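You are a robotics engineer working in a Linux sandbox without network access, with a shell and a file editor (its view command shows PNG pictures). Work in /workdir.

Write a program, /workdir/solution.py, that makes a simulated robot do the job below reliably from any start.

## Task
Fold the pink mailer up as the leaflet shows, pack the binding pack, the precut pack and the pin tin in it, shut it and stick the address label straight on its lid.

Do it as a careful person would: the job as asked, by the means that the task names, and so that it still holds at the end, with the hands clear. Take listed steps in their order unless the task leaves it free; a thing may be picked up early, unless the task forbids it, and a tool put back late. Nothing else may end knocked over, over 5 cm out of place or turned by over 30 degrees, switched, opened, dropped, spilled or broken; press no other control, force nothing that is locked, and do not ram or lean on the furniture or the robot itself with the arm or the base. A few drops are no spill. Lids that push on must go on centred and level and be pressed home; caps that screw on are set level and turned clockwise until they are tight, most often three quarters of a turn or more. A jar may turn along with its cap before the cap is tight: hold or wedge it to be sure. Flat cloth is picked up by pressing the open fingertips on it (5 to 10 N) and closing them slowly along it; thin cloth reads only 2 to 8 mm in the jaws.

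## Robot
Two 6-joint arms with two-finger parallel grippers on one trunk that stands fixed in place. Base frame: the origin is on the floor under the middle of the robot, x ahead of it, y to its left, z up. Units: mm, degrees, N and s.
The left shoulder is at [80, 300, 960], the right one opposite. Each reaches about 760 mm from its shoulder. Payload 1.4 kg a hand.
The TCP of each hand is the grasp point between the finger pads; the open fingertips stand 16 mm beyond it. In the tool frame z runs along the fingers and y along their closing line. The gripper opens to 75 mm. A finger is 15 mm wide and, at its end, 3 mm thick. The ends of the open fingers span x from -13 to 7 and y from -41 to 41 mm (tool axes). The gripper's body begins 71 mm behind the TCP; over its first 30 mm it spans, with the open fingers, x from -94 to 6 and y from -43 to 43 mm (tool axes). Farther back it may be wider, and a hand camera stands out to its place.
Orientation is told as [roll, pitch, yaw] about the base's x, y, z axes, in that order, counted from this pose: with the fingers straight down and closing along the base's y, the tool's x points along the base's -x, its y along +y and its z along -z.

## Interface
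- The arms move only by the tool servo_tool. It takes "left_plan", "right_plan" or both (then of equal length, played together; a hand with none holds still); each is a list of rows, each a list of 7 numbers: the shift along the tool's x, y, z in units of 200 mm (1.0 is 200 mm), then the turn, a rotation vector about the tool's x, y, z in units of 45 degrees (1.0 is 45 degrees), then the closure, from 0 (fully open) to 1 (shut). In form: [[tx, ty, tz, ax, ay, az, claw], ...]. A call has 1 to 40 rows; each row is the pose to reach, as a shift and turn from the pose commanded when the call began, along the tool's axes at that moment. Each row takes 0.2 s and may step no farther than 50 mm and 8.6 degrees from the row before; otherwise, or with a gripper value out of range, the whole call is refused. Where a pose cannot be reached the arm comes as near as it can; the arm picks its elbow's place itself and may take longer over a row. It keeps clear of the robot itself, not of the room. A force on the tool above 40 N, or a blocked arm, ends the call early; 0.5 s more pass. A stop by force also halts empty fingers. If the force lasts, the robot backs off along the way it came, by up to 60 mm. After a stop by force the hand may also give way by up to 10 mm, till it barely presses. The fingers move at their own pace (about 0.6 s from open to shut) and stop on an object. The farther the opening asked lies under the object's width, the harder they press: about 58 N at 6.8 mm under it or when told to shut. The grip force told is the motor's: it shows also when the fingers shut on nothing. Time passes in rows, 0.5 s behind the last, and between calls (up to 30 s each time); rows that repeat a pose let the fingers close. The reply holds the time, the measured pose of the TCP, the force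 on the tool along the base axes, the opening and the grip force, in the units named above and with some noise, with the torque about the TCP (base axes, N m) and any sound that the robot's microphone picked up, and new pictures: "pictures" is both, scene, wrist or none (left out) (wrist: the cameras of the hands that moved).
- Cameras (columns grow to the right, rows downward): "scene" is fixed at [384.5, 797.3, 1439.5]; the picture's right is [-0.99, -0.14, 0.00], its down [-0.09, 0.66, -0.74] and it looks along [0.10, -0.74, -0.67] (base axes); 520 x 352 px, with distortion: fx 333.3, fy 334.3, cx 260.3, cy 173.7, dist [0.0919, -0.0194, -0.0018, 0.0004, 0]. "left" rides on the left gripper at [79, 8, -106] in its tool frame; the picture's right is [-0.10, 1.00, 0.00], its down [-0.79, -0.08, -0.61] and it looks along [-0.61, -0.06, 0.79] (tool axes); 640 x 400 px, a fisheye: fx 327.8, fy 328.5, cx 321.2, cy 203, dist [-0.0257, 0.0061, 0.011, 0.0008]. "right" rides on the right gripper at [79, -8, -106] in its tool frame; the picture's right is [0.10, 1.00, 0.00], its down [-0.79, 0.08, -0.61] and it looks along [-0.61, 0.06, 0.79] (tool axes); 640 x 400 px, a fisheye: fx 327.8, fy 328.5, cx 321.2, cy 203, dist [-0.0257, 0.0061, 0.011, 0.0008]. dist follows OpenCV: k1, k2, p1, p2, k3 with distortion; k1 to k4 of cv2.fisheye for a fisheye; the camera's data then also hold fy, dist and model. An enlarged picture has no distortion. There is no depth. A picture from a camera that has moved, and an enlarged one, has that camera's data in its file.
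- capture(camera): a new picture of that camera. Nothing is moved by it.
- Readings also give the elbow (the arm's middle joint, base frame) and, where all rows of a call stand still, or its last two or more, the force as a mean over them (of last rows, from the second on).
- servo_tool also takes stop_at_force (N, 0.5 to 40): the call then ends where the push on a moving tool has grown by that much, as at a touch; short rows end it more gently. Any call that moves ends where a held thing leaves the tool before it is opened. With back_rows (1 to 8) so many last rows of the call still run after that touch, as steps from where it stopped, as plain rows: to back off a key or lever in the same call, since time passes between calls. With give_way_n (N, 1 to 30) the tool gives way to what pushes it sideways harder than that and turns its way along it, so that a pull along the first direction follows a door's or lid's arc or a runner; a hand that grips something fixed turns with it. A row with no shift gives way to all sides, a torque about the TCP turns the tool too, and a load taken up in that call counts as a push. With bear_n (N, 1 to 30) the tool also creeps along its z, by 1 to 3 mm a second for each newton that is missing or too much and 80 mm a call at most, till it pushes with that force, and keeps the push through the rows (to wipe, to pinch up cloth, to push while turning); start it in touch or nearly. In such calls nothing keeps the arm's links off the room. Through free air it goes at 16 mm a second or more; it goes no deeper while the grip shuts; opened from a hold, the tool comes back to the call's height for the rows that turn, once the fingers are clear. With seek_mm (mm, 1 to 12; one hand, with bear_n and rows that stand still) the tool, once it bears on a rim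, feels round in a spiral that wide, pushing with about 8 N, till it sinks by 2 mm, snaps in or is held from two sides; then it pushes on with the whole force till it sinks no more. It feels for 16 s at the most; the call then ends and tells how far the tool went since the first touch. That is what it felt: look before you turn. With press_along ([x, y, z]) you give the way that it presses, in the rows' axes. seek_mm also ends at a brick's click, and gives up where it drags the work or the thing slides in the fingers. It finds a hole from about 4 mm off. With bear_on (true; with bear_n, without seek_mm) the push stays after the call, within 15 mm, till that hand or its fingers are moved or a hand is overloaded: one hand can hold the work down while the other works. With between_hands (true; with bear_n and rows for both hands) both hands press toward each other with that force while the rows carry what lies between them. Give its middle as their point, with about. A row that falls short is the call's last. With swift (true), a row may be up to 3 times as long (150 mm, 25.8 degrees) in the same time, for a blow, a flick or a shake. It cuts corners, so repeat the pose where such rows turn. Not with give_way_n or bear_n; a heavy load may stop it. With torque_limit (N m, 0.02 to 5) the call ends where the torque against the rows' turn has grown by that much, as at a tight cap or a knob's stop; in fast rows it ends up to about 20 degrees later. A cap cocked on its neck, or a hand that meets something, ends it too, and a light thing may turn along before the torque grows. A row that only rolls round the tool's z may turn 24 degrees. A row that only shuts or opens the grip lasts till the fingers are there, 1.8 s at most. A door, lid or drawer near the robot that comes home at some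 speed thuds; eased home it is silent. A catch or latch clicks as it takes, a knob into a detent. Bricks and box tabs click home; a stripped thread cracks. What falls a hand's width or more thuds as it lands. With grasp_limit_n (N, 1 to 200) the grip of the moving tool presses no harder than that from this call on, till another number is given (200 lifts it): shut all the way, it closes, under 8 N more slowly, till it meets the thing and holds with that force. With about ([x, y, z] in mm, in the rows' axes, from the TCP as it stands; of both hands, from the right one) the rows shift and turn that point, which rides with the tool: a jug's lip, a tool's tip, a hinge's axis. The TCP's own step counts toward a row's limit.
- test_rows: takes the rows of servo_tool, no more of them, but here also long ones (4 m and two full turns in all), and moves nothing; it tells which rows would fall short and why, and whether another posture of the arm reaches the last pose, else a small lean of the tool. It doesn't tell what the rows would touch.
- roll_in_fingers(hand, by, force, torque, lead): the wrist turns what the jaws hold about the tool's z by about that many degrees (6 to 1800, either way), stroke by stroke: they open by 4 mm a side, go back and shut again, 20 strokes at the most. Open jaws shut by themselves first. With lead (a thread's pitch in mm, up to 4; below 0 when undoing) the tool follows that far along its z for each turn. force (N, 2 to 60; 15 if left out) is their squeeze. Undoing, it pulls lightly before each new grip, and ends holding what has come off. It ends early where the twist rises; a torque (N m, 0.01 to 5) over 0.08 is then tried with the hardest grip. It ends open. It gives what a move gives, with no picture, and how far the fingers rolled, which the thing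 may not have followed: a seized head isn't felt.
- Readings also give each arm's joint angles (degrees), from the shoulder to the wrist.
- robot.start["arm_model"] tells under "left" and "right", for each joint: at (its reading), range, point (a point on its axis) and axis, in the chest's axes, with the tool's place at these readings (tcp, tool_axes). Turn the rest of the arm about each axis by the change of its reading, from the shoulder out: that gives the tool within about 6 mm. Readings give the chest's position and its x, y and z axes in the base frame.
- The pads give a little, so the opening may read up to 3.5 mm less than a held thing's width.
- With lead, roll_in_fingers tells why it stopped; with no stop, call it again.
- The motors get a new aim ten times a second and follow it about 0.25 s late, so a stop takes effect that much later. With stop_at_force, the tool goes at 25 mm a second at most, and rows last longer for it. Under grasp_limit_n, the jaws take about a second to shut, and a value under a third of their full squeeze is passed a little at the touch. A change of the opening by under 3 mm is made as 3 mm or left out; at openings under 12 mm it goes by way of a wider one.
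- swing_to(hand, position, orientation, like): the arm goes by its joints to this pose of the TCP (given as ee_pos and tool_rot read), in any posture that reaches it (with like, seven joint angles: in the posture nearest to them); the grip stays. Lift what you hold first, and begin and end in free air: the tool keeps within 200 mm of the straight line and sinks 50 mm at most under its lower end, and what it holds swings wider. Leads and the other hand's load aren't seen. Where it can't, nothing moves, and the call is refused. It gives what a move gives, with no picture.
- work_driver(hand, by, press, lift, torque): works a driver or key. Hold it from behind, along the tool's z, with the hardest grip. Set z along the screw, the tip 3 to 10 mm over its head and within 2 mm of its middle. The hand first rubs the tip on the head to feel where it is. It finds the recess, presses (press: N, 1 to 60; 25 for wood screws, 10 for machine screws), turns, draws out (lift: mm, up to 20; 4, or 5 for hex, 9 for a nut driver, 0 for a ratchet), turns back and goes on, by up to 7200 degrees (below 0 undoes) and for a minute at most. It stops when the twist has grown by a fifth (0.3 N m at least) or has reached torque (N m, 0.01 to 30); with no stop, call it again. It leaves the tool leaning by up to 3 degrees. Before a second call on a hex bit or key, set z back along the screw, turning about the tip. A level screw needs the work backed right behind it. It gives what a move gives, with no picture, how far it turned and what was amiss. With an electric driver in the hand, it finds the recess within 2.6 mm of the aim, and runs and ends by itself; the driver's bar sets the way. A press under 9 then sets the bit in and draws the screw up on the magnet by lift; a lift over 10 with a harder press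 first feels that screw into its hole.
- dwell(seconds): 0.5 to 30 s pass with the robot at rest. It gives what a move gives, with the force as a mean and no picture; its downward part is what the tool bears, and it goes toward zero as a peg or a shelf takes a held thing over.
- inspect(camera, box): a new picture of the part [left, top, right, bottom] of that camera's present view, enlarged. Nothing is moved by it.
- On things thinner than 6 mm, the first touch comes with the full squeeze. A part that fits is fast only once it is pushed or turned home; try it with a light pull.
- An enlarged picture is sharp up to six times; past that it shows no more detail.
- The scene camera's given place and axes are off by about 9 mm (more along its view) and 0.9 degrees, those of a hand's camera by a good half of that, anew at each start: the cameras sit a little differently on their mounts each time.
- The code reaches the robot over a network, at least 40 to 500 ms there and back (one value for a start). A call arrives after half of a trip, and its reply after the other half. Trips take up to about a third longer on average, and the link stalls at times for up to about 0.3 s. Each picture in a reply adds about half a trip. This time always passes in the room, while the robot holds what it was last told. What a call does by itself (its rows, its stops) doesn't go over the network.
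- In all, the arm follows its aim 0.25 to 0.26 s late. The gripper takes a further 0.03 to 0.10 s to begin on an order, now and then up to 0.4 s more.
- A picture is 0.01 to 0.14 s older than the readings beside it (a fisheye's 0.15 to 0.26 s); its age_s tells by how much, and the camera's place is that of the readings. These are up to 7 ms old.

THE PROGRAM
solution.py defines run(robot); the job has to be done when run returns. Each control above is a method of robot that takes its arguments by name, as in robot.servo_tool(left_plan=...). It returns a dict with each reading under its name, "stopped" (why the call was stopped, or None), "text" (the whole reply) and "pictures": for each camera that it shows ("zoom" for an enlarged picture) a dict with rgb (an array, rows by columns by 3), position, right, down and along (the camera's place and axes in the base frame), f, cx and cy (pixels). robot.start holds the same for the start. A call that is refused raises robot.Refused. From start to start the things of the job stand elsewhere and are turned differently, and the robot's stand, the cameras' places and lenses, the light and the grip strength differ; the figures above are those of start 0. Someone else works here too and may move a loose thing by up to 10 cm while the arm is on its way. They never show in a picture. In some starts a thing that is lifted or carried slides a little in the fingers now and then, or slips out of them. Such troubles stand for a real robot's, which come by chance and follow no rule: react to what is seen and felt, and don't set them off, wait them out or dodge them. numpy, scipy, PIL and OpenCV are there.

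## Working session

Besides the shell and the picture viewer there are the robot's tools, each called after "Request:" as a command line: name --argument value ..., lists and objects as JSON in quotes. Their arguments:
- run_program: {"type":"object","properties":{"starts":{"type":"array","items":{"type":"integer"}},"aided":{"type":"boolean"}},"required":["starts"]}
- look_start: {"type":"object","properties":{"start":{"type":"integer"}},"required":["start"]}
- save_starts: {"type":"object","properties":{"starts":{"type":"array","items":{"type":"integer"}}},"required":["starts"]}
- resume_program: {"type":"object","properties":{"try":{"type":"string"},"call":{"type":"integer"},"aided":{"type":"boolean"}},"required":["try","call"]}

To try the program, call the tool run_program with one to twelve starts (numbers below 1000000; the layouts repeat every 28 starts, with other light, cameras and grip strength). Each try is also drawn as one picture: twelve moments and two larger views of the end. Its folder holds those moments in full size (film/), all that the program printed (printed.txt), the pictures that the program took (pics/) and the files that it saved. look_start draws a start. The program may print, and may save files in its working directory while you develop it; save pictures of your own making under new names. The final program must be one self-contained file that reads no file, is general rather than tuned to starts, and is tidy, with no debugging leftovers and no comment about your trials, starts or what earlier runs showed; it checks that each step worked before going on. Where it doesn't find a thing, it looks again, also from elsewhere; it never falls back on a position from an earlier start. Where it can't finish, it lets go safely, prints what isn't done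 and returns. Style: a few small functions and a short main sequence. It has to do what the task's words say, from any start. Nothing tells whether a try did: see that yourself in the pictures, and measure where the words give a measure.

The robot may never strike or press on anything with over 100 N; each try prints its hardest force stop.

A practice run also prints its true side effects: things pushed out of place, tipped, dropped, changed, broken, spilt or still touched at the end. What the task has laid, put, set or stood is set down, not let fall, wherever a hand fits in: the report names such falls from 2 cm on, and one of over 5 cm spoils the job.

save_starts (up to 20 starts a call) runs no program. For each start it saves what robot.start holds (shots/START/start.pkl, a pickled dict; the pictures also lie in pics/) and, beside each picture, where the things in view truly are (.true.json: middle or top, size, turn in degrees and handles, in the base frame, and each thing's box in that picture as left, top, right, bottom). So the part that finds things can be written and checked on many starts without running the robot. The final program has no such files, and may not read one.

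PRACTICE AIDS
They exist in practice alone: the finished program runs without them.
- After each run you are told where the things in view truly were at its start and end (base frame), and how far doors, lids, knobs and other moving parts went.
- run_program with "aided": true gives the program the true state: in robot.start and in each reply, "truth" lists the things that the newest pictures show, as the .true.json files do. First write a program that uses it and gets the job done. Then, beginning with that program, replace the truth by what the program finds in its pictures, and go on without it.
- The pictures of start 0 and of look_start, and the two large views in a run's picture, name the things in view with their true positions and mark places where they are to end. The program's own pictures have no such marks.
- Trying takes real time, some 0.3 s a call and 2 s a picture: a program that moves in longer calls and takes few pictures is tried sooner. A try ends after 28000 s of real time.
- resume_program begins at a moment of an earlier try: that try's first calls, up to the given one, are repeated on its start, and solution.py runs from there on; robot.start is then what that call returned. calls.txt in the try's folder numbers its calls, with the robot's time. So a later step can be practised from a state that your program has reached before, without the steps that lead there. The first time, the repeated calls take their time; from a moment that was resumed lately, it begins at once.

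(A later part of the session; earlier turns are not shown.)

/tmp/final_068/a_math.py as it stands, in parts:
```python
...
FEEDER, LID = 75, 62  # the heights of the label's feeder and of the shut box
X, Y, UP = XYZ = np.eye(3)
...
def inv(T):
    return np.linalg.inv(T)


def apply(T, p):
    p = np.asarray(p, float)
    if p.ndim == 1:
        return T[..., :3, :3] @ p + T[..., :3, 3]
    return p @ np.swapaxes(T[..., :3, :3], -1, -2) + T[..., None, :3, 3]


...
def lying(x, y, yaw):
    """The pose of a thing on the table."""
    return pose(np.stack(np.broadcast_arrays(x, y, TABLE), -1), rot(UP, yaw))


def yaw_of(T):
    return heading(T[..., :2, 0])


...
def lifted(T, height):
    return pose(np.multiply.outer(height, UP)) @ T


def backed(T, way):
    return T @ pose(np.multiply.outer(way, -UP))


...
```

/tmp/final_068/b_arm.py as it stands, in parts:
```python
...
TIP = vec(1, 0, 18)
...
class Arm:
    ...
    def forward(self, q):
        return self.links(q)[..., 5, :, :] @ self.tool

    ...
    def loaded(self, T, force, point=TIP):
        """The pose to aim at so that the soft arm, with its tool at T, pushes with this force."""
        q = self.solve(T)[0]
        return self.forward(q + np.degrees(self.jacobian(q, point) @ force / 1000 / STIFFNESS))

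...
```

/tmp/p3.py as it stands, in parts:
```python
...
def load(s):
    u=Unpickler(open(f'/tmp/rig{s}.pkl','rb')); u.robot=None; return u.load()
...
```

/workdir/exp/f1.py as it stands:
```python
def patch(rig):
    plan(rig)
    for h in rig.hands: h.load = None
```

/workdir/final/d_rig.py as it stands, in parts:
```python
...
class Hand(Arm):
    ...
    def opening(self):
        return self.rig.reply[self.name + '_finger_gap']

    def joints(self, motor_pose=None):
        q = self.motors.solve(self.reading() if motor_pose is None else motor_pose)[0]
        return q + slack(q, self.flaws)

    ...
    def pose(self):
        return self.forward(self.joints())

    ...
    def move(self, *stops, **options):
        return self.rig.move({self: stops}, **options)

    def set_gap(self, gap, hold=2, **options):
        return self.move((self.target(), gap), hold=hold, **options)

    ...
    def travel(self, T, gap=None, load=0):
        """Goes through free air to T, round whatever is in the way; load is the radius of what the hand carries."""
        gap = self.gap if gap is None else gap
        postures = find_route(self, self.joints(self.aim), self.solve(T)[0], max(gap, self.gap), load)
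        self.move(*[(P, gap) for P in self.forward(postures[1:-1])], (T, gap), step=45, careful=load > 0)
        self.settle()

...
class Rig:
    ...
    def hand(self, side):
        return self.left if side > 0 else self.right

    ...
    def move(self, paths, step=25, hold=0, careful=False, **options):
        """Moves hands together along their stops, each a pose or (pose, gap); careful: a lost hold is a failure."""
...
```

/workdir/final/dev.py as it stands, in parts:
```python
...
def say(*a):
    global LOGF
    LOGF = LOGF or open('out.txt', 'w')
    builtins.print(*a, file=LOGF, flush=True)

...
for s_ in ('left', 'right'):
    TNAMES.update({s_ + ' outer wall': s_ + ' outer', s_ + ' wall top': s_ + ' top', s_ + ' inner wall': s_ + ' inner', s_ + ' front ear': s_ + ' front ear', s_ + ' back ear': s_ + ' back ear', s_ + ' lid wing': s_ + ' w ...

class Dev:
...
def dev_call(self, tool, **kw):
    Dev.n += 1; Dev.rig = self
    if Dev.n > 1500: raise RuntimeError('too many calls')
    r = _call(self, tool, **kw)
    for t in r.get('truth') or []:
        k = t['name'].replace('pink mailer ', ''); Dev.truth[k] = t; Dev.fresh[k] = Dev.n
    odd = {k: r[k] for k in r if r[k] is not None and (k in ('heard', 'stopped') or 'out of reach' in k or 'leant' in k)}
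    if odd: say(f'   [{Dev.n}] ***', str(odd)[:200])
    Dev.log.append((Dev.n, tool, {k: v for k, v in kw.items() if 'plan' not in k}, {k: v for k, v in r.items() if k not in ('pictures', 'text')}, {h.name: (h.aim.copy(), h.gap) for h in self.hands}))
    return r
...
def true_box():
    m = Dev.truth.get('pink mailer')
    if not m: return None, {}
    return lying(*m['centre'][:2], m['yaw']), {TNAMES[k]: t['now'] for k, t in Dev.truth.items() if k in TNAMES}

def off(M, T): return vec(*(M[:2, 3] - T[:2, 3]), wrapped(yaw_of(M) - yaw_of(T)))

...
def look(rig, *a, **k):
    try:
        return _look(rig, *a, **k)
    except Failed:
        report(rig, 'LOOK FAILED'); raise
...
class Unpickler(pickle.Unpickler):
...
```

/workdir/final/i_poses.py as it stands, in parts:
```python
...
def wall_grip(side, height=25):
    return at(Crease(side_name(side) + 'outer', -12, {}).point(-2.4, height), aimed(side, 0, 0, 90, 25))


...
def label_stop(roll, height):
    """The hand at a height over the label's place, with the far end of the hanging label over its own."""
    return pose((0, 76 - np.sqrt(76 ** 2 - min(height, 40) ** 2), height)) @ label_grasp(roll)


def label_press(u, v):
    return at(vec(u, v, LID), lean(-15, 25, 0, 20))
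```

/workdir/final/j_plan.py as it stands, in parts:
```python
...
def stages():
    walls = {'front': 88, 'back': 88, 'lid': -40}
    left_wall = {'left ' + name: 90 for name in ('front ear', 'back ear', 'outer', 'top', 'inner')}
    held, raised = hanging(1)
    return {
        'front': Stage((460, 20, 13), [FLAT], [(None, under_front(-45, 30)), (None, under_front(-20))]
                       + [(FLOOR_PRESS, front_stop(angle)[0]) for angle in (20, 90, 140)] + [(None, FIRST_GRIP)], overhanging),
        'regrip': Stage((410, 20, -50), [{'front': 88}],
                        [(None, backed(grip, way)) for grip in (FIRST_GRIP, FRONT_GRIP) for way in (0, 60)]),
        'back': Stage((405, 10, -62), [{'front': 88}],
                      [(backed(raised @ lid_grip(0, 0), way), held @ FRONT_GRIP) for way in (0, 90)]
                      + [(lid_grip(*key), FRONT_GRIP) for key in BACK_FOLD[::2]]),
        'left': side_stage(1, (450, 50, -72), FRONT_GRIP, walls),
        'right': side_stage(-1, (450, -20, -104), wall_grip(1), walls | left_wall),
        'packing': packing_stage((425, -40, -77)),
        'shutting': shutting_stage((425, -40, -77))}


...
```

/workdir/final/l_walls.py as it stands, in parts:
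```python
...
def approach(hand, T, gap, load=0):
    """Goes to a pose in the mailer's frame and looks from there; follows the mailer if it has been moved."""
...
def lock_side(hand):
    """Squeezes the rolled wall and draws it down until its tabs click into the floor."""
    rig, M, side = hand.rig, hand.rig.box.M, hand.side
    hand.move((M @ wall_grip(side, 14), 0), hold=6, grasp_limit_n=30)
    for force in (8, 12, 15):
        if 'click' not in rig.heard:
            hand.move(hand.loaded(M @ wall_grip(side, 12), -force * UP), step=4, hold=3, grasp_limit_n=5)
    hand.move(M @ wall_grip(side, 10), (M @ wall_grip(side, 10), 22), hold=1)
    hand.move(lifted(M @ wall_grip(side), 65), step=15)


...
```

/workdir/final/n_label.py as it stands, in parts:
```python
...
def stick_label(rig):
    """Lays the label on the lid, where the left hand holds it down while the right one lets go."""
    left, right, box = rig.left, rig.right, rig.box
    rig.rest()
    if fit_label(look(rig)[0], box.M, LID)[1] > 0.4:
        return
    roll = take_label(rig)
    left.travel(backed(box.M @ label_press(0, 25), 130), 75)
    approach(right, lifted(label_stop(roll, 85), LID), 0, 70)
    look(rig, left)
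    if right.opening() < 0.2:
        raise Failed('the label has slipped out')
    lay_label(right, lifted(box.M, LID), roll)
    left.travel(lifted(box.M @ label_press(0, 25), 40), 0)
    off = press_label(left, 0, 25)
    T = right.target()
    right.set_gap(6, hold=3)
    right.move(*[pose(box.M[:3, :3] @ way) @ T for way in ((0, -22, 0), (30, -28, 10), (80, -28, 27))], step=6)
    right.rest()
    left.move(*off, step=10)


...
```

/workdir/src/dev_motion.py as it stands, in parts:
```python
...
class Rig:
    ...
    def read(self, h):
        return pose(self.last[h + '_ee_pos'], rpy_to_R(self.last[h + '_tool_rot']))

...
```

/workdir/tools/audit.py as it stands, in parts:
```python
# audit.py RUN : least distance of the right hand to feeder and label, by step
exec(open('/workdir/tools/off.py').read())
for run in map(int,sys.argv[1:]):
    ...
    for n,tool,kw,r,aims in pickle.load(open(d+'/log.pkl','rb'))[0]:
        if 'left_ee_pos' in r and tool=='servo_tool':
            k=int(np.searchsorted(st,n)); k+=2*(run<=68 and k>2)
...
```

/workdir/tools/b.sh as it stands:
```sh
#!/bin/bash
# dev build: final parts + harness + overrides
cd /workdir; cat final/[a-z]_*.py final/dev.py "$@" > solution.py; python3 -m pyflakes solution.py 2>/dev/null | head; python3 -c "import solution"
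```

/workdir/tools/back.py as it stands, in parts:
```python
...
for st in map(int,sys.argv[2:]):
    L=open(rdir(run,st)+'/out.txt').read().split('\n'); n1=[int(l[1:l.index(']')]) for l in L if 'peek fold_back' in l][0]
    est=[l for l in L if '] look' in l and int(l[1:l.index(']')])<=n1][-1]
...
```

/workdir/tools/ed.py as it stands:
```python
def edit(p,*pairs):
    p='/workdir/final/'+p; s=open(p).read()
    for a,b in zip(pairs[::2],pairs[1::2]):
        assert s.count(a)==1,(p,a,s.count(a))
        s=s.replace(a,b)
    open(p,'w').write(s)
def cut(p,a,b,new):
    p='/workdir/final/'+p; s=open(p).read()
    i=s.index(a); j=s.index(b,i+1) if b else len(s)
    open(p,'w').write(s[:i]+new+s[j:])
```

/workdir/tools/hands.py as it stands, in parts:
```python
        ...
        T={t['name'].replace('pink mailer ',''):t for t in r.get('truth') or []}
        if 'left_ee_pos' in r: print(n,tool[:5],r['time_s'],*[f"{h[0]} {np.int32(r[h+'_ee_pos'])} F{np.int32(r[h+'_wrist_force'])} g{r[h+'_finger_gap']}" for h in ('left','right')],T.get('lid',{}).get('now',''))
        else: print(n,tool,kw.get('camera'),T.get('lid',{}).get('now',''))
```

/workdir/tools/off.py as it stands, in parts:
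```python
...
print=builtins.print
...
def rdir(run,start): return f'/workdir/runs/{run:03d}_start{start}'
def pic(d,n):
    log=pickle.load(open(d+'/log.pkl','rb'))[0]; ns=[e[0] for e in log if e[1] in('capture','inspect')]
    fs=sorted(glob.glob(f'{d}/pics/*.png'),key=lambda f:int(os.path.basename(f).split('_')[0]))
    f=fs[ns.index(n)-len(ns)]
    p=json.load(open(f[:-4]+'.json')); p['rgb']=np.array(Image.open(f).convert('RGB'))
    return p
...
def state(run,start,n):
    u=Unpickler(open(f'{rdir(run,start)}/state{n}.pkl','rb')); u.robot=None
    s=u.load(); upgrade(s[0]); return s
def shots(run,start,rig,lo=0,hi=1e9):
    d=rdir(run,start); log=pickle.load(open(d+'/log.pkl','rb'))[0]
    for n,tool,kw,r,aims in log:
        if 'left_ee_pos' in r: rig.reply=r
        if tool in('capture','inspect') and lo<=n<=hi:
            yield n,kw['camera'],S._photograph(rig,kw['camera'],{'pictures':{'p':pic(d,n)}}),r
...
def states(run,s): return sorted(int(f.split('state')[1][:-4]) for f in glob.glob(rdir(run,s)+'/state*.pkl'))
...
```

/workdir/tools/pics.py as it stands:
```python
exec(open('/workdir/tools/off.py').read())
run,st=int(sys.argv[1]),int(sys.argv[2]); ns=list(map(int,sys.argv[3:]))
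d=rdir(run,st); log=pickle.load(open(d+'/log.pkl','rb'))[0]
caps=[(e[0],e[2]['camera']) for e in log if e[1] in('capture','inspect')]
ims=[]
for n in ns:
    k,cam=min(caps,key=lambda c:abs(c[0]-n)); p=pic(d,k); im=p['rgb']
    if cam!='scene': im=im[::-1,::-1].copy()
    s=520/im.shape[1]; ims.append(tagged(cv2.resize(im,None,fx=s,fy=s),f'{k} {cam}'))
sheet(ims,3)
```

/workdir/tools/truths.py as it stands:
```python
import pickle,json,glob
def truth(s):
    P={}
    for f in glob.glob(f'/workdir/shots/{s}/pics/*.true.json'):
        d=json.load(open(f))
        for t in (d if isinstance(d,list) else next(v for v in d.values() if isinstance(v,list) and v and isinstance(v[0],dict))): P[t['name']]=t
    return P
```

```bash
cd /workdir && cat > tools/wall.py <<'EOF'
# wall.py RUN START a b side : trace a hand against the side wall
exec(open('/workdir/tools/off.py').read())
run,st,a,b,side=int(sys.argv[1]),int(sys.argv[2]),int(sys.argv[3]),int(sys.argv[4]),sys.argv[5]
rig=state(run,st,[n for n in states(run,st) if n<=a][-1])[0]; hand=getattr(rig,side); tr={}
log=pickle.load(open(rdir(run,st)+'/log.pkl','rb'))[0]
offs=None
for line in open(rdir(run,st)+'/out.txt'):
    if ' look ' in line and int(line[1:line.index(']')])<=a: offs=np.array(line.split('off [')[1].split(']')[0].split(),float)
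for n,tool,kw,r,aims in log:
    for t in r.get('truth') or []: tr[t['name'].replace('pink mailer ','')]=(n,t)
    if 'left_ee_pos' in r: rig.reply=r
    if a<=n<=b and tool=='servo_tool':
        m=tr['pink mailer'][1]; M=lying(*(m['centre'][:2]+offs[:2]),m['yaw']+offs[2])
        T=inv(M)@hand.pose(); A=inv(M)@hand.forward(hand.joints(aims[side][0]))
        print(n,'tip',apply(T,TIP).round(1),'aim',apply(A,TIP).round(1),'gap %.1f/%.0f'%(hand.opening(),aims[side][1]),'F',np.round(M[:3,:3].T@r[side+'_wrist_force'],0),' '.join(f"{k[6:9]}={tr[k][1]['now']:.0f}{'' if tr[k][0]==n else '?'}" for k in (side+' outer wall',side+' wall top',side+' inner wall',side+' front ear',side+' back ear')),m['centre'],m['tilt'],r.get('heard') or '',kw.get('grasp_limit_n',''))
EOF
python3 tools/wall.py 72 42 664 684 right; echo; python3 tools/wall.py 72 30 606 620 right
```

```text
664 tip [ 84.4 -14.4  63.8] aim [ 93.1 -18.9  53.4] gap 62.2/60 F [ 1. -1.  2.] out=90 wal=63 inn=13 fro=90 bac=90 [452.0, 77.0, 741.0] 0  
665 tip [ 83.8 -14.1  57. ] aim [ 92.2 -19.   48.7] gap 59.2/60 F [ 1. -1.  2.] out=88 wal=78 inn=12 fro=89 bac=89 [452.0, 77.0, 741.0] 0  
666 tip [ 84.2 -14.5  50.7] aim [ 89.9 -17.7  44.3] gap 59.2/58 F [ 5. -2.  1.] out=88 wal=90 inn=12 fro=89 bac=89 [452.0, 77.0, 741.0] 0  
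667 tip [ 82.1 -14.2  45.5] aim [ 86.8 -17.   39.6] gap 56.2/57 F [ 5. -4.  2.] out=90 wal=98 inn=11 fro=90 bac=90 [452.0, 77.0, 741.0] 0  
668 tip [ 81.3 -14.   40.6] aim [ 85.7 -16.8  33.8] gap 56.2/56 F [ 2. -1.  2.] out=90 wal=104 inn=14 fro=90 bac=90 [452.0, 77.0, 741.0] 0  
669 tip [ 78.6 -14.3  35.1] aim [ 87.3 -17.4  26.4] gap 53.2/54 F [ 5. -3.  2.] out=90 wal=104 inn=20 fro=90 bac=90 [452.0, 77.0, 741.0] 0  
670 tip [ 81.  -13.4  26.9] aim [ 90.6 -17.8  19. ] gap 47.4/47 F [ 2. -0.  2.] out=90 wal=104 inn=34 fro=90 bac=90 [452.0, 77.0, 741.0] 0  
671 tip [ 82.9 -13.5  21.9] aim [ 93.2 -17.3  13.7] gap 39.8/40 F [ 1. -0.  2.] out=90 wal=104 inn=45 fro=90 bac=90 [452.0, 77.0, 741.0] 0  
672 tip [ 87.1 -12.7  15.7] aim [ 96.4 -17.4   8.6] gap 32.0/33 F [ 3. -4.  2.] out=90 wal=104 inn=56 fro=90 bac=90 [452.0, 77.0, 741.0] 0  
673 tip [ 86.6 -12.3  14.7] aim [ 99.1 -17.    5. ] gap 27.1/26 F [-0.  0.  2.] out=90 wal=103 inn=59 fro=90 bac=90 [452.0, 77.0, 741.0] 0  
675 tip [ 83.8 -12.6  17.6] aim [ 91.1 -13.1  15. ] gap 16.6/0 F [ 2. -1.  2.] out=89 wal=95 inn=71 fro=90 bac=90 [451.0, 76.0, 742.0] 1  30
676 tip [ 84.9 -13.3  14.7] aim [109.9 -30.2 -13.3] gap 16.8/0 F [1. 0. 8.] out=89 wal=94 inn=73 fro=90 bac=90 [451.0, 76.0, 741.0] 0  5
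677 tip [ 85.2 -13.8  13.9] aim [119.9 -39.1 -25.6] gap 16.8/0 F [-1.  0. 12.] out=89 wal=94 inn=73 fro=90 bac=90 [451.0, 76.0, 741.0] 0  5
678 tip [ 85.7 -14.2  12.8] aim [127.5 -45.8 -34.3] gap 17.0/0 F [ 1. -0. 14.] out=89 wal=94 inn=73 fro=90 bac=90 [451.0, 76.0, 741.0] 0  5
679 tip [ 85.6 -11.4  13.5] aim [ 91.1 -13.1  11. ] gap 22.1/22 F [-0.  0.  1.] out=89 wal=95 inn=70 fro=90 bac=90 [451.0, 76.0, 741.0] 0  
680 tip [ 89.9 -16.1  87.2] aim [ 91.4 -14.1  91. ] gap 22.0/22 F [-0.  1. -0.] out=52 wal=60 inn=42 fro=88 bac=85 [452.0, 76.0, 741.0] 0  
682 tip [ 89.8 -16.   87.1] aim [ 91.4 -14.1  91. ] gap 22.0/22 F [ 0.  0. -1.] out=52 wal=60 inn=42 fro=88 bac=85 [452.0, 76.0, 741.0] 0  
684 tip [ 89.8 -16.   87.2] aim [ 91.4 -14.1  91. ] gap 22.0/22 F [-1.  1. -1.] out=52 wal=60 inn=42 fro=88 bac=85 [452.0, 76.0, 741.0] 0  

606 tip [ 80.8 -11.   51.1] aim [ 82.4 -12.8  48.2] gap 58.7/58 F [ 4. -3.  2.] out=90 wal=88 inn=12 fro=90 bac=90 [425.0, -35.0, 741.0] 0  
607 tip [ 76.6 -11.5  45.7] aim [ 78.8 -12.3  43.1] gap 55.8/57 F [ 3. -2.  2.] out=90 wal=97 inn=10 fro=90 bac=90 [425.0, -35.0, 741.0] 0  
608 tip [ 76.6 -10.2  40.9] aim [ 78.7 -11.8  37. ] gap 55.8/56 F [-1.  0.  3.] out=90 wal=103 inn=11 fro=90 bac=90 [425.0, -35.0, 741.0] 0  
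609 tip [ 76.  -10.7  34.9] aim [ 80.7 -12.6  29.5] gap 52.8/54 F [ 0. -0.  1.] out=90 wal=104 inn=19 fro=90 bac=90 [425.0, -35.0, 741.0] 0  
610 tip [ 77.  -10.6  27.6] aim [ 83.2 -13.6  22. ] gap 47.2/47 F [1. 0. 2.] out=90 wal=104 inn=29 fro=90 bac=90 [425.0, -35.0, 741.0] 0  
611 tip [ 78.3 -11.1  20.4] aim [ 86.2 -13.8  15.9] gap 40.3/40 F [ 4. -1.  2.] out=90 wal=104 inn=39 fro=90 bac=90 [425.0, -35.0, 741.0] 0  
612 tip [81.7 -9.8 16.7] aim [ 89.6 -12.7  11.8] gap 33.0/33 F [-1.  1.  1.] out=90 wal=104 inn=48 fro=90 bac=90 [425.0, -35.0, 741.0] 0  
613 tip [83.8 -9.9 13.1] aim [ 93.4 -12.8   7.5] gap 26.1/26 F [-1.  0.  1.] out=90 wal=104 inn=55 fro=90 bac=90 [425.0, -35.0, 741.0] 0  
615 tip [91.  -9.9 14.3] aim [88.6 -9.1 15. ] gap 5.9/0 F [-0. -0. -0.] out=90 wal=75 inn=105 fro=90 bac=90 [425.0, -35.0, 741.0] 0  30
616 tip [ 90.9 -11.5  12.8] aim [104.5 -26.9  -5.3] gap 6.3/0 F [ 0. -0.  7.] out=90 wal=80 inn=100 fro=90 bac=90 [425.0, -35.0, 741.0] 0  5
617 tip [ 91.1 -11.7  11.8] aim [112.8 -36.  -13.6] gap 6.3/0 F [ 0. -1. 12.] out=90 wal=88 inn=92 fro=90 bac=90 [425.0, -35.0, 741.0] 0 click, click 5
618 tip [90.2 -9.6 13.1] aim [88.6 -9.1 11. ] gap 22.4/22 F [ 1. -1.  1.] out=90 wal=88 inn=92 fro=90 bac=90 [425.0, -35.0, 741.0] 0  
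619 tip [90.3 -9.7 87.4] aim [88.6 -9.1 91. ] gap 22.4/22 F [ 1.  0. -2.] out=90 wal=88 inn=92 fro=90 bac=90 [425.0, -35.0, 741.0] 0  
```

```bash
cd /workdir && cat > /tmp/e8.py <<'EOF'
import pickle,glob,numpy as np
for d in sorted(glob.glob('/workdir/runs/06[8-9]_*')+glob.glob('/workdir/runs/07*')):
    try: log=pickle.load(open(d+'/log.pkl','rb'))[0]
    except Exception: continue
    tr={}; prev=None; out=[]
    for i,(n,tool,kw,r,aims) in enumerate(log):
        before=dict(tr)
        for t in r.get('truth') or []: tr[t['name'].replace('pink mailer ','')]=t
        if kw.get('grasp_limit_n')==30:
            side='left' if aims['left'][1]==0 and log[i-2][4]['left'][1]>5 else 'right'
            f=lambda T:'/'.join(f"{T[side+k]['now']:.0f}" for k in (' outer wall',' wall top',' inner wall'))
            cl=[k for k in range(8) if 'click' in (log[i+k][3].get('heard') or '')]
            out.append(f"{n}{side[0]} {f(before)}->{f(tr)} g{r[side+'_finger_gap']:.0f} F{r[side+'_grip_force']:.0f} fb {tr['front wall']['now']:.0f}/{tr['back wall']['now']:.0f} c{cl[:1]}")
    if out: print(d[-11:].strip('/'),' | '.join(out))
EOF
python3 /tmp/e8.py; python3 tools/pics.py 72 42 653 674 682 710 715 750
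```

```text
068_start1 463l 90/101/63->90/73/107 g6 F34 fb 88/86 c[2] | 557r 89/101/63->90/73/107 g6 F29 fb 89/87 c[2]
068_start13 488l 89/92/71->90/72/108 g6 F32 fb 88/84 c[2] | 582r 89/101/63->90/74/107 g6 F32 fb 89/87 c[2]
068_start14 557l 91/82/8->92/80/18 g12 F26 fb 87/84 c[] | 614l 61/94/16->62/95/15 g18 F27 fb 88/87 c[] | 668l 50/101/12->49/104/10 g23 F26 fb 87/87 c[]
068_start16 497l 90/98/66->90/72/108 g6 F33 fb 88/86 c[2] | 593r 90/104/55->90/72/108 g6 F32 fb 88/87 c[2]
068_start2 496l 89/101/61->90/73/107 g6 F30 fb 88/87 c[2] | 590r 90/92/2->90/100/2 g0 F45 fb 89/87 c[] | 645r -0/158/12->-2/138/31 g1 F30 fb 89/88 c[] | 705r 11/87/13->11/87/13 g1 F30 fb 91/90 c[]
068_start20 465l 89/89/73->90/73/107 g6 F29 fb 88/84 c[] | 561r 90/103/60->90/73/108 g6 F30 fb 88/84 c[2]
068_start23 477l 90/46/112->90/57/123 g6 F30 fb 89/81 c[] | 537l 61/29/87->64/26/89 g0 F33 fb 89/87 c[] | 594l 57/34/83->59/27/90 g0 F39 fb 89/87 c[]
068_start4 454l 89/101/60->90/72/109 g6 F33 fb 88/86 c[2] | 547r 89/101/61->90/73/107 g6 F33 fb 88/87 c[2]
068_start6 486l 89/101/59->90/74/107 g6 F30 fb 88/86 c[2] | 578r 89/101/60->90/73/107 g6 F31 fb 89/87 c[2]
069_start20 478l 90/104/59->90/72/108 g6 F33 fb 88/86 c[2] | 575r 90/104/58->90/74/106 g6 F30 fb 88/87 c[2]
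070_start0 489l 90/104/58->90/73/107 g6 F30 fb 88/86 c[2] | 586r 90/105/54->90/75/105 g6 F31 fb 89/87 c[2]
070_start10 541l 90/103/59->90/72/108 g6 F28 fb 88/86 c[2] | 638r 90/104/58->90/74/106 g6 F26 fb 88/87 c[2]
070_start11 566l 90/102/61->90/72/108 g6 F28 fb 88/86 c[2] | 686r 90/105/57->90/75/105 g6 F29 fb 89/87 c[1]
070_start12 498l 90/103/59->90/72/108 g6 F31 fb 88/86 c[2] | 596r 90/104/58->90/76/104 g6 F31 fb 89/87 c[2]
070_start15 590l 90/103/59->90/72/108 g6 F28 fb 88/86 c[2] | 687r 90/104/58->90/72/108 g6 F31 fb 89/87 c[2]
070_start17 510l 90/104/58->90/73/108 g6 F30 fb 88/86 c[3] | 609r 90/104/59->90/75/105 g6 F30 fb 89/87 c[2]
070_start26 494l 90/102/61->90/72/108 g6 F54 fb 88/86 c[2] | 592r 90/103/60->90/75/106 g6 F29 fb 89/87 c[2]
070_start3 491l 90/103/59->90/72/108 g6 F28 fb 88/86 c[3] | 589r 90/103/59->90/72/108 g6 F34 fb 89/87 c[3]
070_start5 492l 90/103/59->90/72/108 g6 F33 fb 88/86 c[1] | 588r 90/104/57->90/74/106 g6 F32 fb 88/87 c[2]
070_start7 503l 90/104/58->90/77/103 g6 F33 fb 88/86 c[2] | 600r 90/104/57->90/74/106 g6 F33 fb 89/87 c[2]
070_start8 478l 90/104/58->90/72/108 g6 F28 fb 88/86 c[2] | 575r 90/104/57->90/74/106 g6 F30 fb 89/88 c[2]
070_start9 600l 90/102/61->90/73/107 g6 F31 fb 88/86 c[2] | 699r 90/103/60->90/75/105 g6 F32 fb 89/87 c[2]
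071_start0 533l 90/104/58->90/75/106 g6 F30 fb 88/86 c[2] | 630r 90/104/56->90/73/107 g6 F30 fb 89/88 c[3]
071_start18 503l 90/104/58->90/72/108 g6 F29 fb 88/86 c[2] | 600r 90/104/58->90/72/108 g6 F30 fb 89/87 c[2]
071_start21 480l 90/104/58->90/72/108 g6 F31 fb 88/86 c[2] | 594r 90/104/56->90/72/108 g6 F31 fb 89/88 c[2]
071_start22 506l 90/104/58->90/72/108 g6 F29 fb 88/86 c[2] | 603r 90/104/57->90/74/106 g6 F30 fb 89/87 c[2]
071_start24 502l 90/103/57->90/73/107 g6 F31 fb 88/86 c[1] | 599r 90/103/59->90/74/106 g6 F31 fb 89/87 c[2]
071_start26 503l 90/103/60->90/73/107 g6 F29 fb 88/86 c[2] | 599r 90/103/59->90/75/106 g6 F52 fb 89/87 c[2]
071_start27 446l 90/103/59->90/74/106 g6 F32 fb 88/86 c[2] | 545r 90/104/56->90/73/108 g6 F33 fb 89/87 c[2]
071_start3 468l 90/104/58->90/72/108 g6 F29 fb 88/86 c[2] | 565r 90/103/59->90/74/106 g6 F30 fb 89/87 c[2]
071_start7 519l 90/104/58->90/73/107 g6 F32 fb 88/86 c[3] | 617r 90/103/60->90/75/105 g6 F33 fb 89/87 c[2]
071_start8 457l 90/104/59->90/73/107 g6 F30 fb 88/86 c[2] | 555r 90/104/58->90/73/107 g6 F30 fb 89/88 c[2]
071_start9 564l 90/103/60->90/74/106 g6 F31 fb 88/86 c[2] | 663r 90/103/60->90/74/107 g6 F31 fb 88/87 c[2]
072_start0 523l 89/101/63->90/80/101 g6 F30 fb 88/86 c[2] | 620r 90/104/57->90/73/107 g6 F31 fb 89/88 c[3]
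072_start11 558l 90/104/59->90/72/108 g6 F28 fb 88/86 c[1] | 652r 90/103/59->90/72/108 g6 F30 fb 88/87 c[2]
072_start21 492l 90/102/61->90/72/108 g6 F28 fb 88/86 c[2] | 588r 90/104/54->90/73/107 g6 F28 fb 89/88 c[2]
072_start27 459l 90/104/58->90/74/106 g6 F32 fb 88/86 c[2] | 557r 90/104/59->90/74/107 g6 F32 fb 89/87 c[2]
072_start29 520l 90/104/57->90/73/107 g6 F31 fb 88/86 c[2] | 618r 90/104/58->90/73/108 g6 F31 fb 89/88 c[2]
072_start30 518l 90/104/58->90/73/108 g6 F30 fb 88/86 c[2] | 615r 90/104/55->90/75/105 g6 F30 fb 89/87 c[2]
072_start42 576l 90/104/58->90/75/105 g6 F31 fb 89/86 c[2] | 675r 90/103/59->89/95/71 g17 F28 fb 89/87 c[]
072_start44 496l 90/103/60->90/73/107 g6 F32 fb 88/86 c[2] | 594r 90/104/57->90/73/107 g6 F32 fb 88/87 c[2]
072_start47 551l 90/103/60->90/72/108 g6 F30 fb 88/86 c[2] | 647r 90/103/59->90/72/108 g6 F30 fb 89/88 c[2]
072_start53 491l 90/104/58->90/74/106 g6 F32 fb 88/86 c[2] | 588r 90/104/56->90/74/107 g6 F32 fb 88/87 c[2]
072_start7 489l 90/104/58->90/72/108 g6 F33 fb 88/86 c[2] | 586r 90/103/59->90/75/106 g6 F30 fb 88/87 c[2]
072_start9 561l 90/103/60->90/74/106 g6 F31 fb 88/86 c[2] | 659r 90/104/59->90/72/108 g6 F52 fb 89/87 c[1]
```

View /workdir/view/a.png

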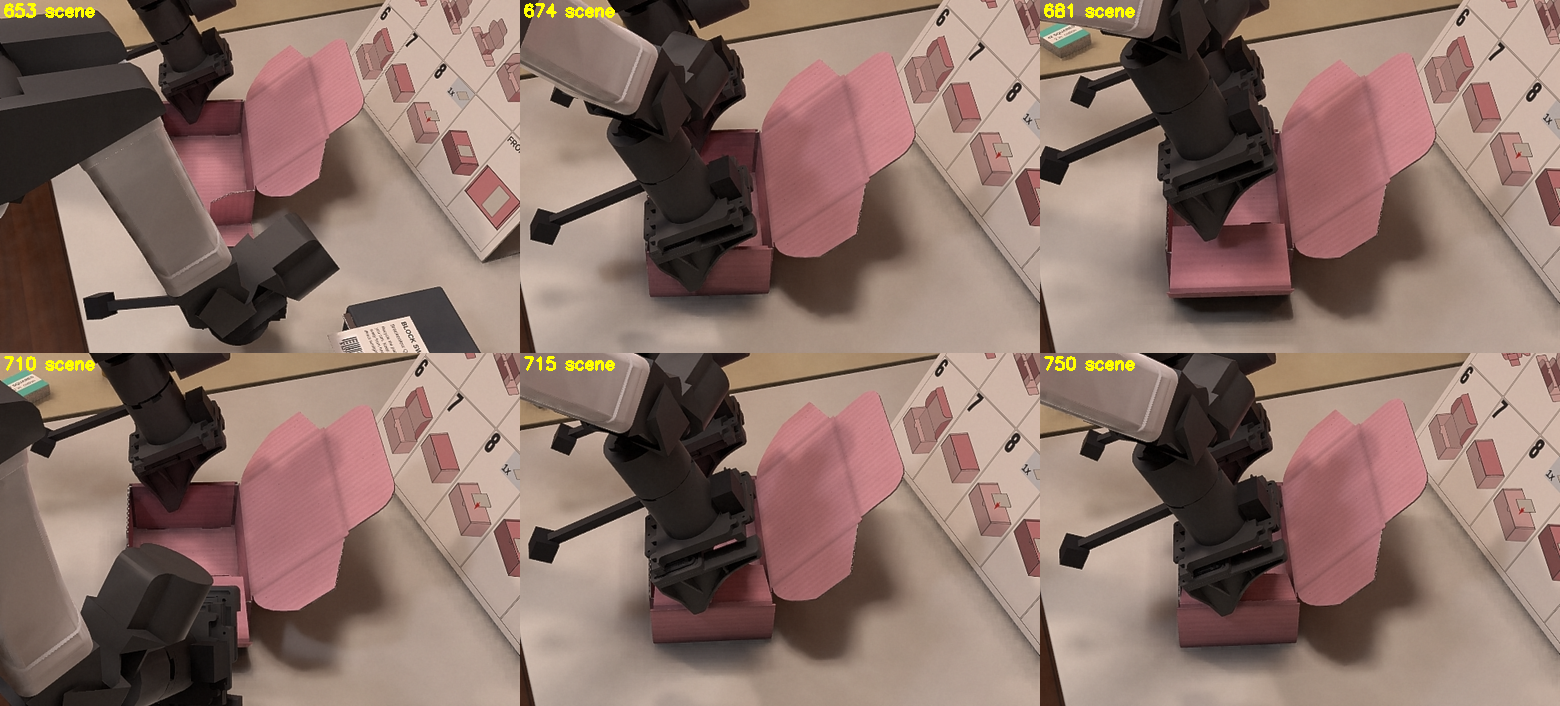

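```bash
cd /workdir && cat > /tmp/ed1.py <<'EOF'
exec(open('tools/ed.py').read())
edit('l_walls.py','''    hand.move((M @ wall_grip(side, 14), 0), hold=6, grasp_limit_n=30)
''','''    for height in (14, 18, 22):
        hand.move((M @ wall_grip(side, height), 0), hold=6, grasp_limit_n=30)
        if hand.opening() < 9:
            break
        hand.set_gap(28)
''')
edit('n_label.py','''    left.travel(backed(box.M @ label_press(0, 25), 130), 75)
    approach(right, lifted(label_stop(roll, 85), LID), 0, 70)
    look(rig, left)
''','''    approach(right, lifted(label_stop(roll, 85), LID), 0, 70)
    approach(left, backed(label_press(0, 25), 130), 75)
''')
EOF
python3 /tmp/ed1.py; echo "UNTIL=8" > exp/f1.py; tools/b.sh exp/f1.py; grep -h -A3 "label.*gap 7" runs/072_start{0,7,9,11,21,27,29,30,44,53}/out.txt | grep look | cut -c1-110
```

```text
[907] look 148/0.88 true [439 -71 741 -79   0] off [-12.4  -8.   -1.2] lw=91 lid=91 tuck=89 rw=90
[910] look 176/0.86 true [439 -71 741 -79   0] off [-12.3 -10.4  -1.3] lw=91 lid=91 tuck=89 rw=90
[882] look 140/0.98 true [444 -72 741 -79   0] off [-9.3  4.6  1.2] rw=91 lw=94 lid=91 tuck=89
[885] look 143/0.93 true [444 -72 741 -79   0] off [-10.2   2.4   1.1] rw=91 lw=94 lid=91 tuck=89
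[969] look 219/0.90 true [443 -67 741 -79   0] off [-16.9   6.2   0.9] rw=89 lid=91 tuck=89 lw=94
[972] look 174/0.80 true [443 -67 741 -79   0] off [-15.9   4.2   0.9] rw=89 lid=91 tuck=89 lw=94
[963] look 117/0.96 true [447 -46 741 -80   0] off [-9.2  0.3  0.4] rw=89 lid=91 lw=92 tuck=89
[966] look 124/0.93 true [447 -46 741 -80   0] off [-8.1 -1.6  0.6] rw=89 lid=91 lw=92 tuck=89
[894] look 182/0.88 true [428 -71 741 -78   0] off [ 4.1 14.3  2.1] lw=93 lid=91 tuck=89 rw=91
[897] look 172/0.88 true [428 -71 741 -78   0] off [ 4.4 15.   2.5] lw=93 lid=91 tuck=89 rw=91
[846] look 97/0.86 true [437 -21 741 -75   0] off [ -0.6 -12.9  -1.8] lw=91 lid=91 tuck=89 rw=91
[849] look 107/0.83 true [437 -21 741 -75   0] off [ -1.9 -14.6  -2.4] lw=91 lid=91 tuck=89 rw=91
[911] look 192/0.88 true [436 -25 741 -80   0] off [-3.3  0.2  0.6] lid=91 tuck=89 lw=92 rw=91
[914] look 172/0.79 true [436 -25 741 -80   0] off [-3.4 -1.2  0.5] lid=91 tuck=89 lw=92 rw=91
[913] look 130/0.98 true [432 -60 741 -77   0] off [-1.9  2.6 -0.2] rw=89 lid=91 lw=93 tuck=89
[916] look 164/0.93 true [432 -60 741 -77   0] off [-0.9  2.2  0.3] rw=89 lid=91 lw=93 tuck=89
[913] look 172/0.96 true [436 -38 741 -77   0] off [-3.1 -1.2 -0. ] tuck=89 lid=91 rw=93 lw=92
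[916] look 185/0.93 true [436 -38 741 -77   0] off [-3.1 -1.9  0. ] tuck=89(86) lid=91 rw=93 lw=92
[891] look 150/0.92 true [448 -57 741 -79   0] off [-3.9  4.6  0.4] rw=91 lid=91 tuck=89 lw=90
[894] look 213/0.79 true [448 -57 741 -79   0] off [-3.6  5.1  0.9] rw=91 lid=91 tuck=89 lw=90
```

Request:
resume_program --try "072_start42" --call 583 --aided true

```text
start 42: the program ran to its end; ended at 1275 s after 97 calls; force stops 0; side effects: swap box left side is still touched; swap box left inner is still touched; picture: runs/073_start42/film.png
truly, at the start (base frame, mm): pink mailer middle [495.0, 171.0, 741.0], turned -156.0 degrees; binding pack middle [400.0, -237.0, 748.0], turned 116.0 degrees; pink mailer inside top [496.0, 167.0, 742.0], turned -156.0 degrees; precut pack middle [354.0, 319.0, 748.0], turned -120.0 degrees; pin tin middle [478.0, 367.0, 748.0], turned -148.0 degrees; address label middle [523.0, -287.0, 815.0], turned -94.0 degrees; pink mailer front wall middle [459.0, 252.0, 741.0], turned to 0.0 degrees (shut 90.0, open 0.0); pink mailer right front ear middle [352.0, 204.0, 741.0], turned to -0.0 degrees (shut 90.0, open 0.0); pink mailer right outer wall middle [381.0, 121.0, 741.0], turned to -0.0 degrees (shut 90.0, open 0.0); pink mailer left front ear middle [567.0, 298.0, 741.0], turned to -0.0 degrees (shut 90.0, open 0.0); pink mailer right wall top middle [350.0, 108.0, 741.0], turned to 0.0 degrees (shut 90.0, open 0.0); pink mailer right inner wall middle [320.0, 94.0, 741.0], turned to 0.0 degrees (shut 90.0, open 0.0); pink mailer right back ear middle [423.0, 43.0, 741.0], turned to 0.0 degrees (shut 90.0, open 0.0); pink mailer left outer wall middle [609.0, 221.0, 741.0], turned to -0.0 degrees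 (shut 90.0, open 0.0); pink mailer right lid wing middle [467.0, -37.0, 741.0], turned to 0.0 degrees (shut 90.0, open 0.0); pink mailer back wall middle [531.0, 89.0, 741.0], turned to -0.0 degrees (shut 90.0, open 0.0)
truly, at the end (base frame, mm): pink mailer middle [452.0, 76.0, 741.0], turned -105.0 degrees; binding pack middle [324.0, -348.0, 748.0], turned 148.0 degrees; pink mailer inside top [456.0, 75.0, 742.0], turned -105.0 degrees; precut pack middle [350.0, 494.0, 748.0], turned 28.0 degrees; pin tin middle [491.0, 489.0, 748.0], turned -65.0 degrees; address label middle [523.0, -287.0, 815.0], turned -94.0 degrees; pink mailer left front ear middle [444.0, 173.0, 771.0], turned to 89.6 degrees (shut 90.0, open 0.0); pink mailer left inner wall middle [475.0, 162.0, 773.0], turned to 91.2 degrees (shut 90.0, open 0.0); pink mailer left outer wall middle [477.0, 166.0, 772.0], turned to 89.9 degrees (shut 90.0, open 0.0); pink mailer left wall top middle [476.0, 164.0, 803.0], turned to 89.3 degrees (shut 90.0, open 0.0); pink mailer right wall top middle [428.0, -12.0, 803.0], turned to 88.4 degrees (shut 90.0, open 0.0); pink mailer left back ear middle [508.0, 155.0, 771.0], turned to 89.6 degrees (shut 90.0, open 0.0); pink mailer right front ear middle [396.0, -3.0, 771.0], turned to 89.5 degrees (shut 90.0, open 0.0); pink mailer right inner wall middle [429.0, -10.0, 773.0], turned to 92.0 degrees (shut 90.0, open 0.0); pink mailer right outer wall middle [427.0, -14.0, 772.0], turned to 89.6 degrees (shut 90.0, open 0.0); pink mailer right back ear middle [460.0, -21.0, 771.0], turned to 89.5 degrees (shut 90.0, open 0.0)
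truly, parts that move: pink mailer front wall turns from 90 (shut) to 0 (open) degrees: 0 at the start, 0 to 138.5 on the way, 88.3 at the end; pink mailer right front ear turns from 90 (shut) to 0 (open) degrees: -0 at the start, -1.2 to 144.7 on the way, 89.5 at the end; pink mailer right outer wall turns from 90 (shut) to 0 (open) degrees: -0 at the start, -0 to 90.4 on the way, 89.6 at the end; pink mailer left front ear turns from 90 (shut) to 0 (open) degrees: -0 at the start, -2.3 to 148.3 on the way, 89.6 at the end; pink mailer right wall top turns from 90 (shut) to 0 (open) degrees: 0 at the start, 0 to 104.2 on the way, 88.4 at the end; pink mailer right inner wall turns from 90 (shut) to 0 (open) degrees: 0 at the start, 0 to 105.3 on the way, 92 at the end; pink mailer right back ear turns from 90 (shut) to 0 (open) degrees: 0 at the start, -80.9 to 141.1 on the way, 89.5 at the end; pink mailer left outer wall turns from 90 (shut) to 0 (open) degrees: -0 at the start, -7.6 to 90.4 on the way, 89.9 at the end
```

```bash
cd /workdir; cut -c1-200 runs/073_start42/out.txt; n=$(python3 -c "
import pickle
print([e[0] for e in pickle.load(open('runs/073_start42/log.pkl','rb'))[0] if e[2].get('grasp_limit_n')==30])"); echo $n; cp runs/072_start42/state583.pkl runs/073_start42/; python3 tools/wall.py 73 42 668 680 right; rm runs/073_start42/state583.pkl
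```

```text
resumed (0, -72, '/workdir/runs/072_start42/state583.pkl')
[588] look 328/0.86 true [459  42 741 -72   0] off [-0.3 10.8  0.8] rbe=-45 lid=-43
[602] look 149/0.91 true [ 450   75  741 -105    0] off [-1.9  8.6  1.1] rbe=-45 lid=-45
[617] peek push_ear true [ 450   75  741 -106    0] off [-1.9  8.6  2.1] rfe=145(45) rbe=-43 lid=-45
[622] look 327/0.87 true [ 450   75  741 -106    0] off [-1.4  8.6  2.2] rbe=-43 lid=-45
[640] peek push_ear true [ 450   75  741 -106    0] off [-1.4  8.6  2.2] rbe=141(45) lid=-45
[645] look 242/0.77 true [ 451   75  741 -106    0] off [-0.7 10.8  2.2] rbe=84 lid=-45
[652] peek fold_side true [ 452   78  741 -105    0] off [-1.7  7.8  1.2] ro=19(0) rt=9(0) ri=8(0) rbe=84 lid=-45
[673] peek fold_side true [ 452   77  741 -105    0] off [-1.7  8.8  1.2] ro=90(52) rt=104(45) ri=59(45) lid=-45
   [675] *** {'heard': 'click, click'}
[680] look 195/0.92 true [ 452   76  741 -105    0] off [-0.8 10.   1.5] lid=-45
== 8 build the right wall done: call 680 t=1275 cpu=4 mem=129
[674]
668 tip [ 81.1 -13.5  36.4] aim [ 88.5 -17.3  26.6] gap 53.4/54 F [-4.  3.  1.] out=90 wal=104 inn=20 fro=90 bac=90 [452.0, 78.0, 741.0] 0  
669 tip [ 83.2 -13.7  27.8] aim [ 91.6 -18.7  18. ] gap 47.0/47 F [-0. -1.  2.] out=90 wal=104 inn=34 fro=90 bac=90 [452.0, 78.0, 741.0] 0  
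670 tip [ 86.  -14.7  18.2] aim [ 94.4 -19.   11.6] gap 39.6/40 F [ 0. -0.  2.] out=90 wal=104 inn=49 fro=90 bac=90 [452.0, 78.0, 741.0] 0  
671 tip [ 86.8 -13.4  16.6] aim [ 96.5 -17.4   8.9] gap 34.7/33 F [ 0. -1.  1.] out=90 wal=104 inn=53 fro=90 bac=90 [452.0, 78.0, 741.0] 0  
672 tip [ 86.6 -13.   13.8] aim [ 99.6 -17.6   4.8] gap 26.0/26 F [ 0. -1.  1.] out=90 wal=104 inn=59 fro=90 bac=90 [452.0, 77.0, 741.0] 0  
674 tip [ 90.1 -14.6  15.7] aim [ 91.8 -14.3  15. ] gap 5.9/0 F [ 1. -1.  1.] out=90 wal=75 inn=105 fro=90 bac=90 [452.0, 76.0, 741.0] 0  30
675 tip [ 90.9 -15.4  13.7] aim [110.4 -31.8 -13.5] gap 6.4/0 F [-1.  1.  9.] out=90 wal=88 inn=92 fro=90 bac=90 [452.0, 76.0, 741.0] 0 click, click 5
676 tip [ 93.2 -15.1  12.1] aim [ 91.8 -14.3  11. ] gap 22.4/22 F [ 0. -0. -0.] out=90 wal=88 inn=92 fro=90 bac=90 [452.0, 76.0, 741.0] 0  
677 tip [ 91.3 -15.4  85. ] aim [ 91.8 -14.3  91. ] gap 22.4/22 F [ 1. -1. -1.] out=90 wal=88 inn=92 fro=90 bac=90 [452.0, 76.0, 741.0] 0  
679 tip [ 91.4 -15.4  84.9] aim [ 91.8 -14.3  91. ] gap 22.4/22 F [-0.  1. -1.] out=90 wal=88 inn=92 fro=90 bac=90 [452.0, 76.0, 741.0] 0  
```

```bash
cd /workdir && cat > exp/mid.py <<'EOF'
def mid_rig(robot, run_, start, n_state, n_call):
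    """the rig of a checkpoint, with the hands' aims of a later call"""
    d = f'/workdir/runs/{run_:03d}_start{start}'
    u = Unpickler(open(f'{d}/state{n_state}.pkl', 'rb')); u.robot = robot
    rig, first, Dev.n, Dev.truth, Dev.fresh = u.load(); Dev.rig = rig; Dev.n = n_call
    for n, tool, kw, r, aims in pickle.load(open(d + '/log.pkl', 'rb'))[0]:
        if n > n_call: break
        for t in r.get('truth') or []: Dev.truth[t['name'].replace('pink mailer ', '')] = t
        if 'left_ee_pos' in r: rig.reply = r
        for h in rig.hands: h.aim, h.gap = aims[h.name]
    offs = [np.array(l.split('off [')[1].split(']')[0].split(), float) for l in open(d + '/out.txt') if ' look ' in l and int(l[1:l.index(']')]) <= n_call][-1]
    M, A = true_box(); rig.box.M = lying(*(M[:2, 3] + offs[:2]), yaw_of(M) + offs[2])
    rig.box.angles |= {k: A[k] for k in rig.box.free if k in A}
    return rig
def wall_state(hand):
    A = true_box()[1]; say(Dev.n, 'gap', hand.opening(), [A[hand.name + k] for k in (' outer', ' top', ' inner', ' front ear', ' back ear')], apply(inv(hand.rig.box.M) @ hand.pose(), TIP))
EOF
cat > exp/f1.py <<'EOF'
def run(robot):
    rig = mid_rig(robot, 72, 42, 583, 675); hand = rig.right; M = rig.box.M; side = -1
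    wall_state(hand)
    for height in (18, 22, 14):
        hand.set_gap(28); wall_state(hand)
        hand.move((M @ wall_grip(side, height), 0), hold=6, grasp_limit_n=30); wall_state(hand)
        if hand.opening() < 9: break
    rig.heard = ''
    for force in (8, 12, 15):
        if 'click' not in rig.heard:
            hand.move(hand.loaded(M @ wall_grip(side, 12), -force * UP), step=4, hold=3, grasp_limit_n=5); wall_state(hand)
EOF
tools/b.sh exp/mid.py exp/f1.py
```

```text
(no output)
```

Request:
resume_program --try "072_start42" --call 675 --aided true

```text
start 42: the program ran to its end; ended at 1276 s after 3 calls; force stops 0; side effects: swap box right side is still touched; swap box right inner is still touched; swap box left side is still touched; swap box left inner is still touched; picture: runs/074_start42/film.png
truly, at the start (base frame, mm): pink mailer middle [495.0, 171.0, 741.0], turned -156.0 degrees; binding pack middle [400.0, -237.0, 748.0], turned 116.0 degrees; pink mailer inside top [496.0, 167.0, 742.0], turned -156.0 degrees; precut pack middle [354.0, 319.0, 748.0], turned -120.0 degrees; pin tin middle [478.0, 367.0, 748.0], turned -148.0 degrees; address label middle [523.0, -287.0, 815.0], turned -94.0 degrees; pink mailer front wall middle [459.0, 252.0, 741.0], turned to 0.0 degrees (shut 90.0, open 0.0); pink mailer right front ear middle [352.0, 204.0, 741.0], turned to -0.0 degrees (shut 90.0, open 0.0); pink mailer right outer wall middle [381.0, 121.0, 741.0], turned to -0.0 degrees (shut 90.0, open 0.0); pink mailer left front ear middle [567.0, 298.0, 741.0], turned to -0.0 degrees (shut 90.0, open 0.0); pink mailer right wall top middle [350.0, 108.0, 741.0], turned to 0.0 degrees (shut 90.0, open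 0.0); pink mailer right inner wall middle [320.0, 94.0, 741.0], turned to 0.0 degrees (shut 90.0, open 0.0); pink mailer right back ear middle [423.0, 43.0, 741.0], turned to 0.0 degrees (shut 90.0, open 0.0); pink mailer left outer wall middle [609.0, 221.0, 741.0], turned to -0.0 degrees (shut 90.0, open 0.0); pink mailer right lid wing middle [467.0, -37.0, 741.0], turned to 0.0 degrees (shut 90.0, open 0.0); pink mailer back wall middle [531.0, 89.0, 741.0], turned to -0.0 degrees (shut 90.0, open 0.0)
truly, at the end (base frame, mm): pink mailer middle [451.0, 76.0, 741.0], turned -106.0 degrees; binding pack middle [324.0, -348.0, 748.0], turned 148.0 degrees; pink mailer inside top [455.0, 75.0, 742.0], turned -106.0 degrees; precut pack middle [350.0, 494.0, 748.0], turned 28.0 degrees; pin tin middle [491.0, 489.0, 748.0], turned -65.0 degrees; address label middle [523.0, -287.0, 815.0], turned -94.0 degrees; pink mailer right front ear middle [395.0, -3.0, 771.0], turned to 89.5 degrees (shut 90.0, open 0.0); pink mailer left front ear middle [444.0, 172.0, 771.0], turned to 89.5 degrees (shut 90.0, open 0.0); pink mailer left inner wall middle [475.0, 161.0, 773.0], turned to 91.3 degrees (shut 90.0, open 0.0); pink mailer right inner wall middle [427.0, -10.0, 773.0], turned to 91.8 degrees (shut 90.0, open 0.0); pink mailer right outer wall middle [426.0, -14.0, 772.0], turned to 89.6 degrees (shut 90.0, open 0.0); pink mailer left outer wall middle [476.0, 166.0, 772.0], turned to 89.6 degrees (shut 90.0, open 0.0); pink mailer left wall top middle [476.0, 163.0, 803.0], turned to 89.2 degrees (shut 90.0, open 0.0); pink mailer right wall top middle [427.0, -12.0, 803.0], turned to 88.6 degrees (shut 90.0, open 0.0); pink mailer left back ear middle [508.0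, 154.0, 771.0], turned to 89.5 degrees (shut 90.0, open 0.0); pink mailer right back ear middle [459.0, -21.0, 771.0], turned to 89.5 degrees (shut 90.0, open 0.0)
truly, parts that move: pink mailer front wall turns from 90 (shut) to 0 (open) degrees: 0 at the start, 0 to 88.6 on the way, 88.6 at the end; pink mailer right front ear turns from 90 (shut) to 0 (open) degrees: -0 at the start, -1 to 147.7 on the way, 89.5 at the end; pink mailer right outer wall turns from 90 (shut) to 0 (open) degrees: -0 at the start, -0 to 90.4 on the way, 89.6 at the end; pink mailer left front ear turns from 90 (shut) to 0 (open) degrees: -0 at the start, -0 to 89.8 on the way, 89.5 at the end; pink mailer right wall top turns from 90 (shut) to 0 (open) degrees: 0 at the start, 0 to 104.1 on the way, 88.6 at the end; pink mailer right inner wall turns from 90 (shut) to 0 (open) degrees: 0 at the start, 0 to 105.5 on the way, 91.8 at the end; pink mailer right back ear turns from 90 (shut) to 0 (open) degrees: 0 at the start, -43.1 to 139.7 on the way, 89.5 at the end; pink mailer left outer wall turns from 90 (shut) to 0 (open) degrees: -0 at the start, -0 to 90.3 on the way, 89.6 at the end
```

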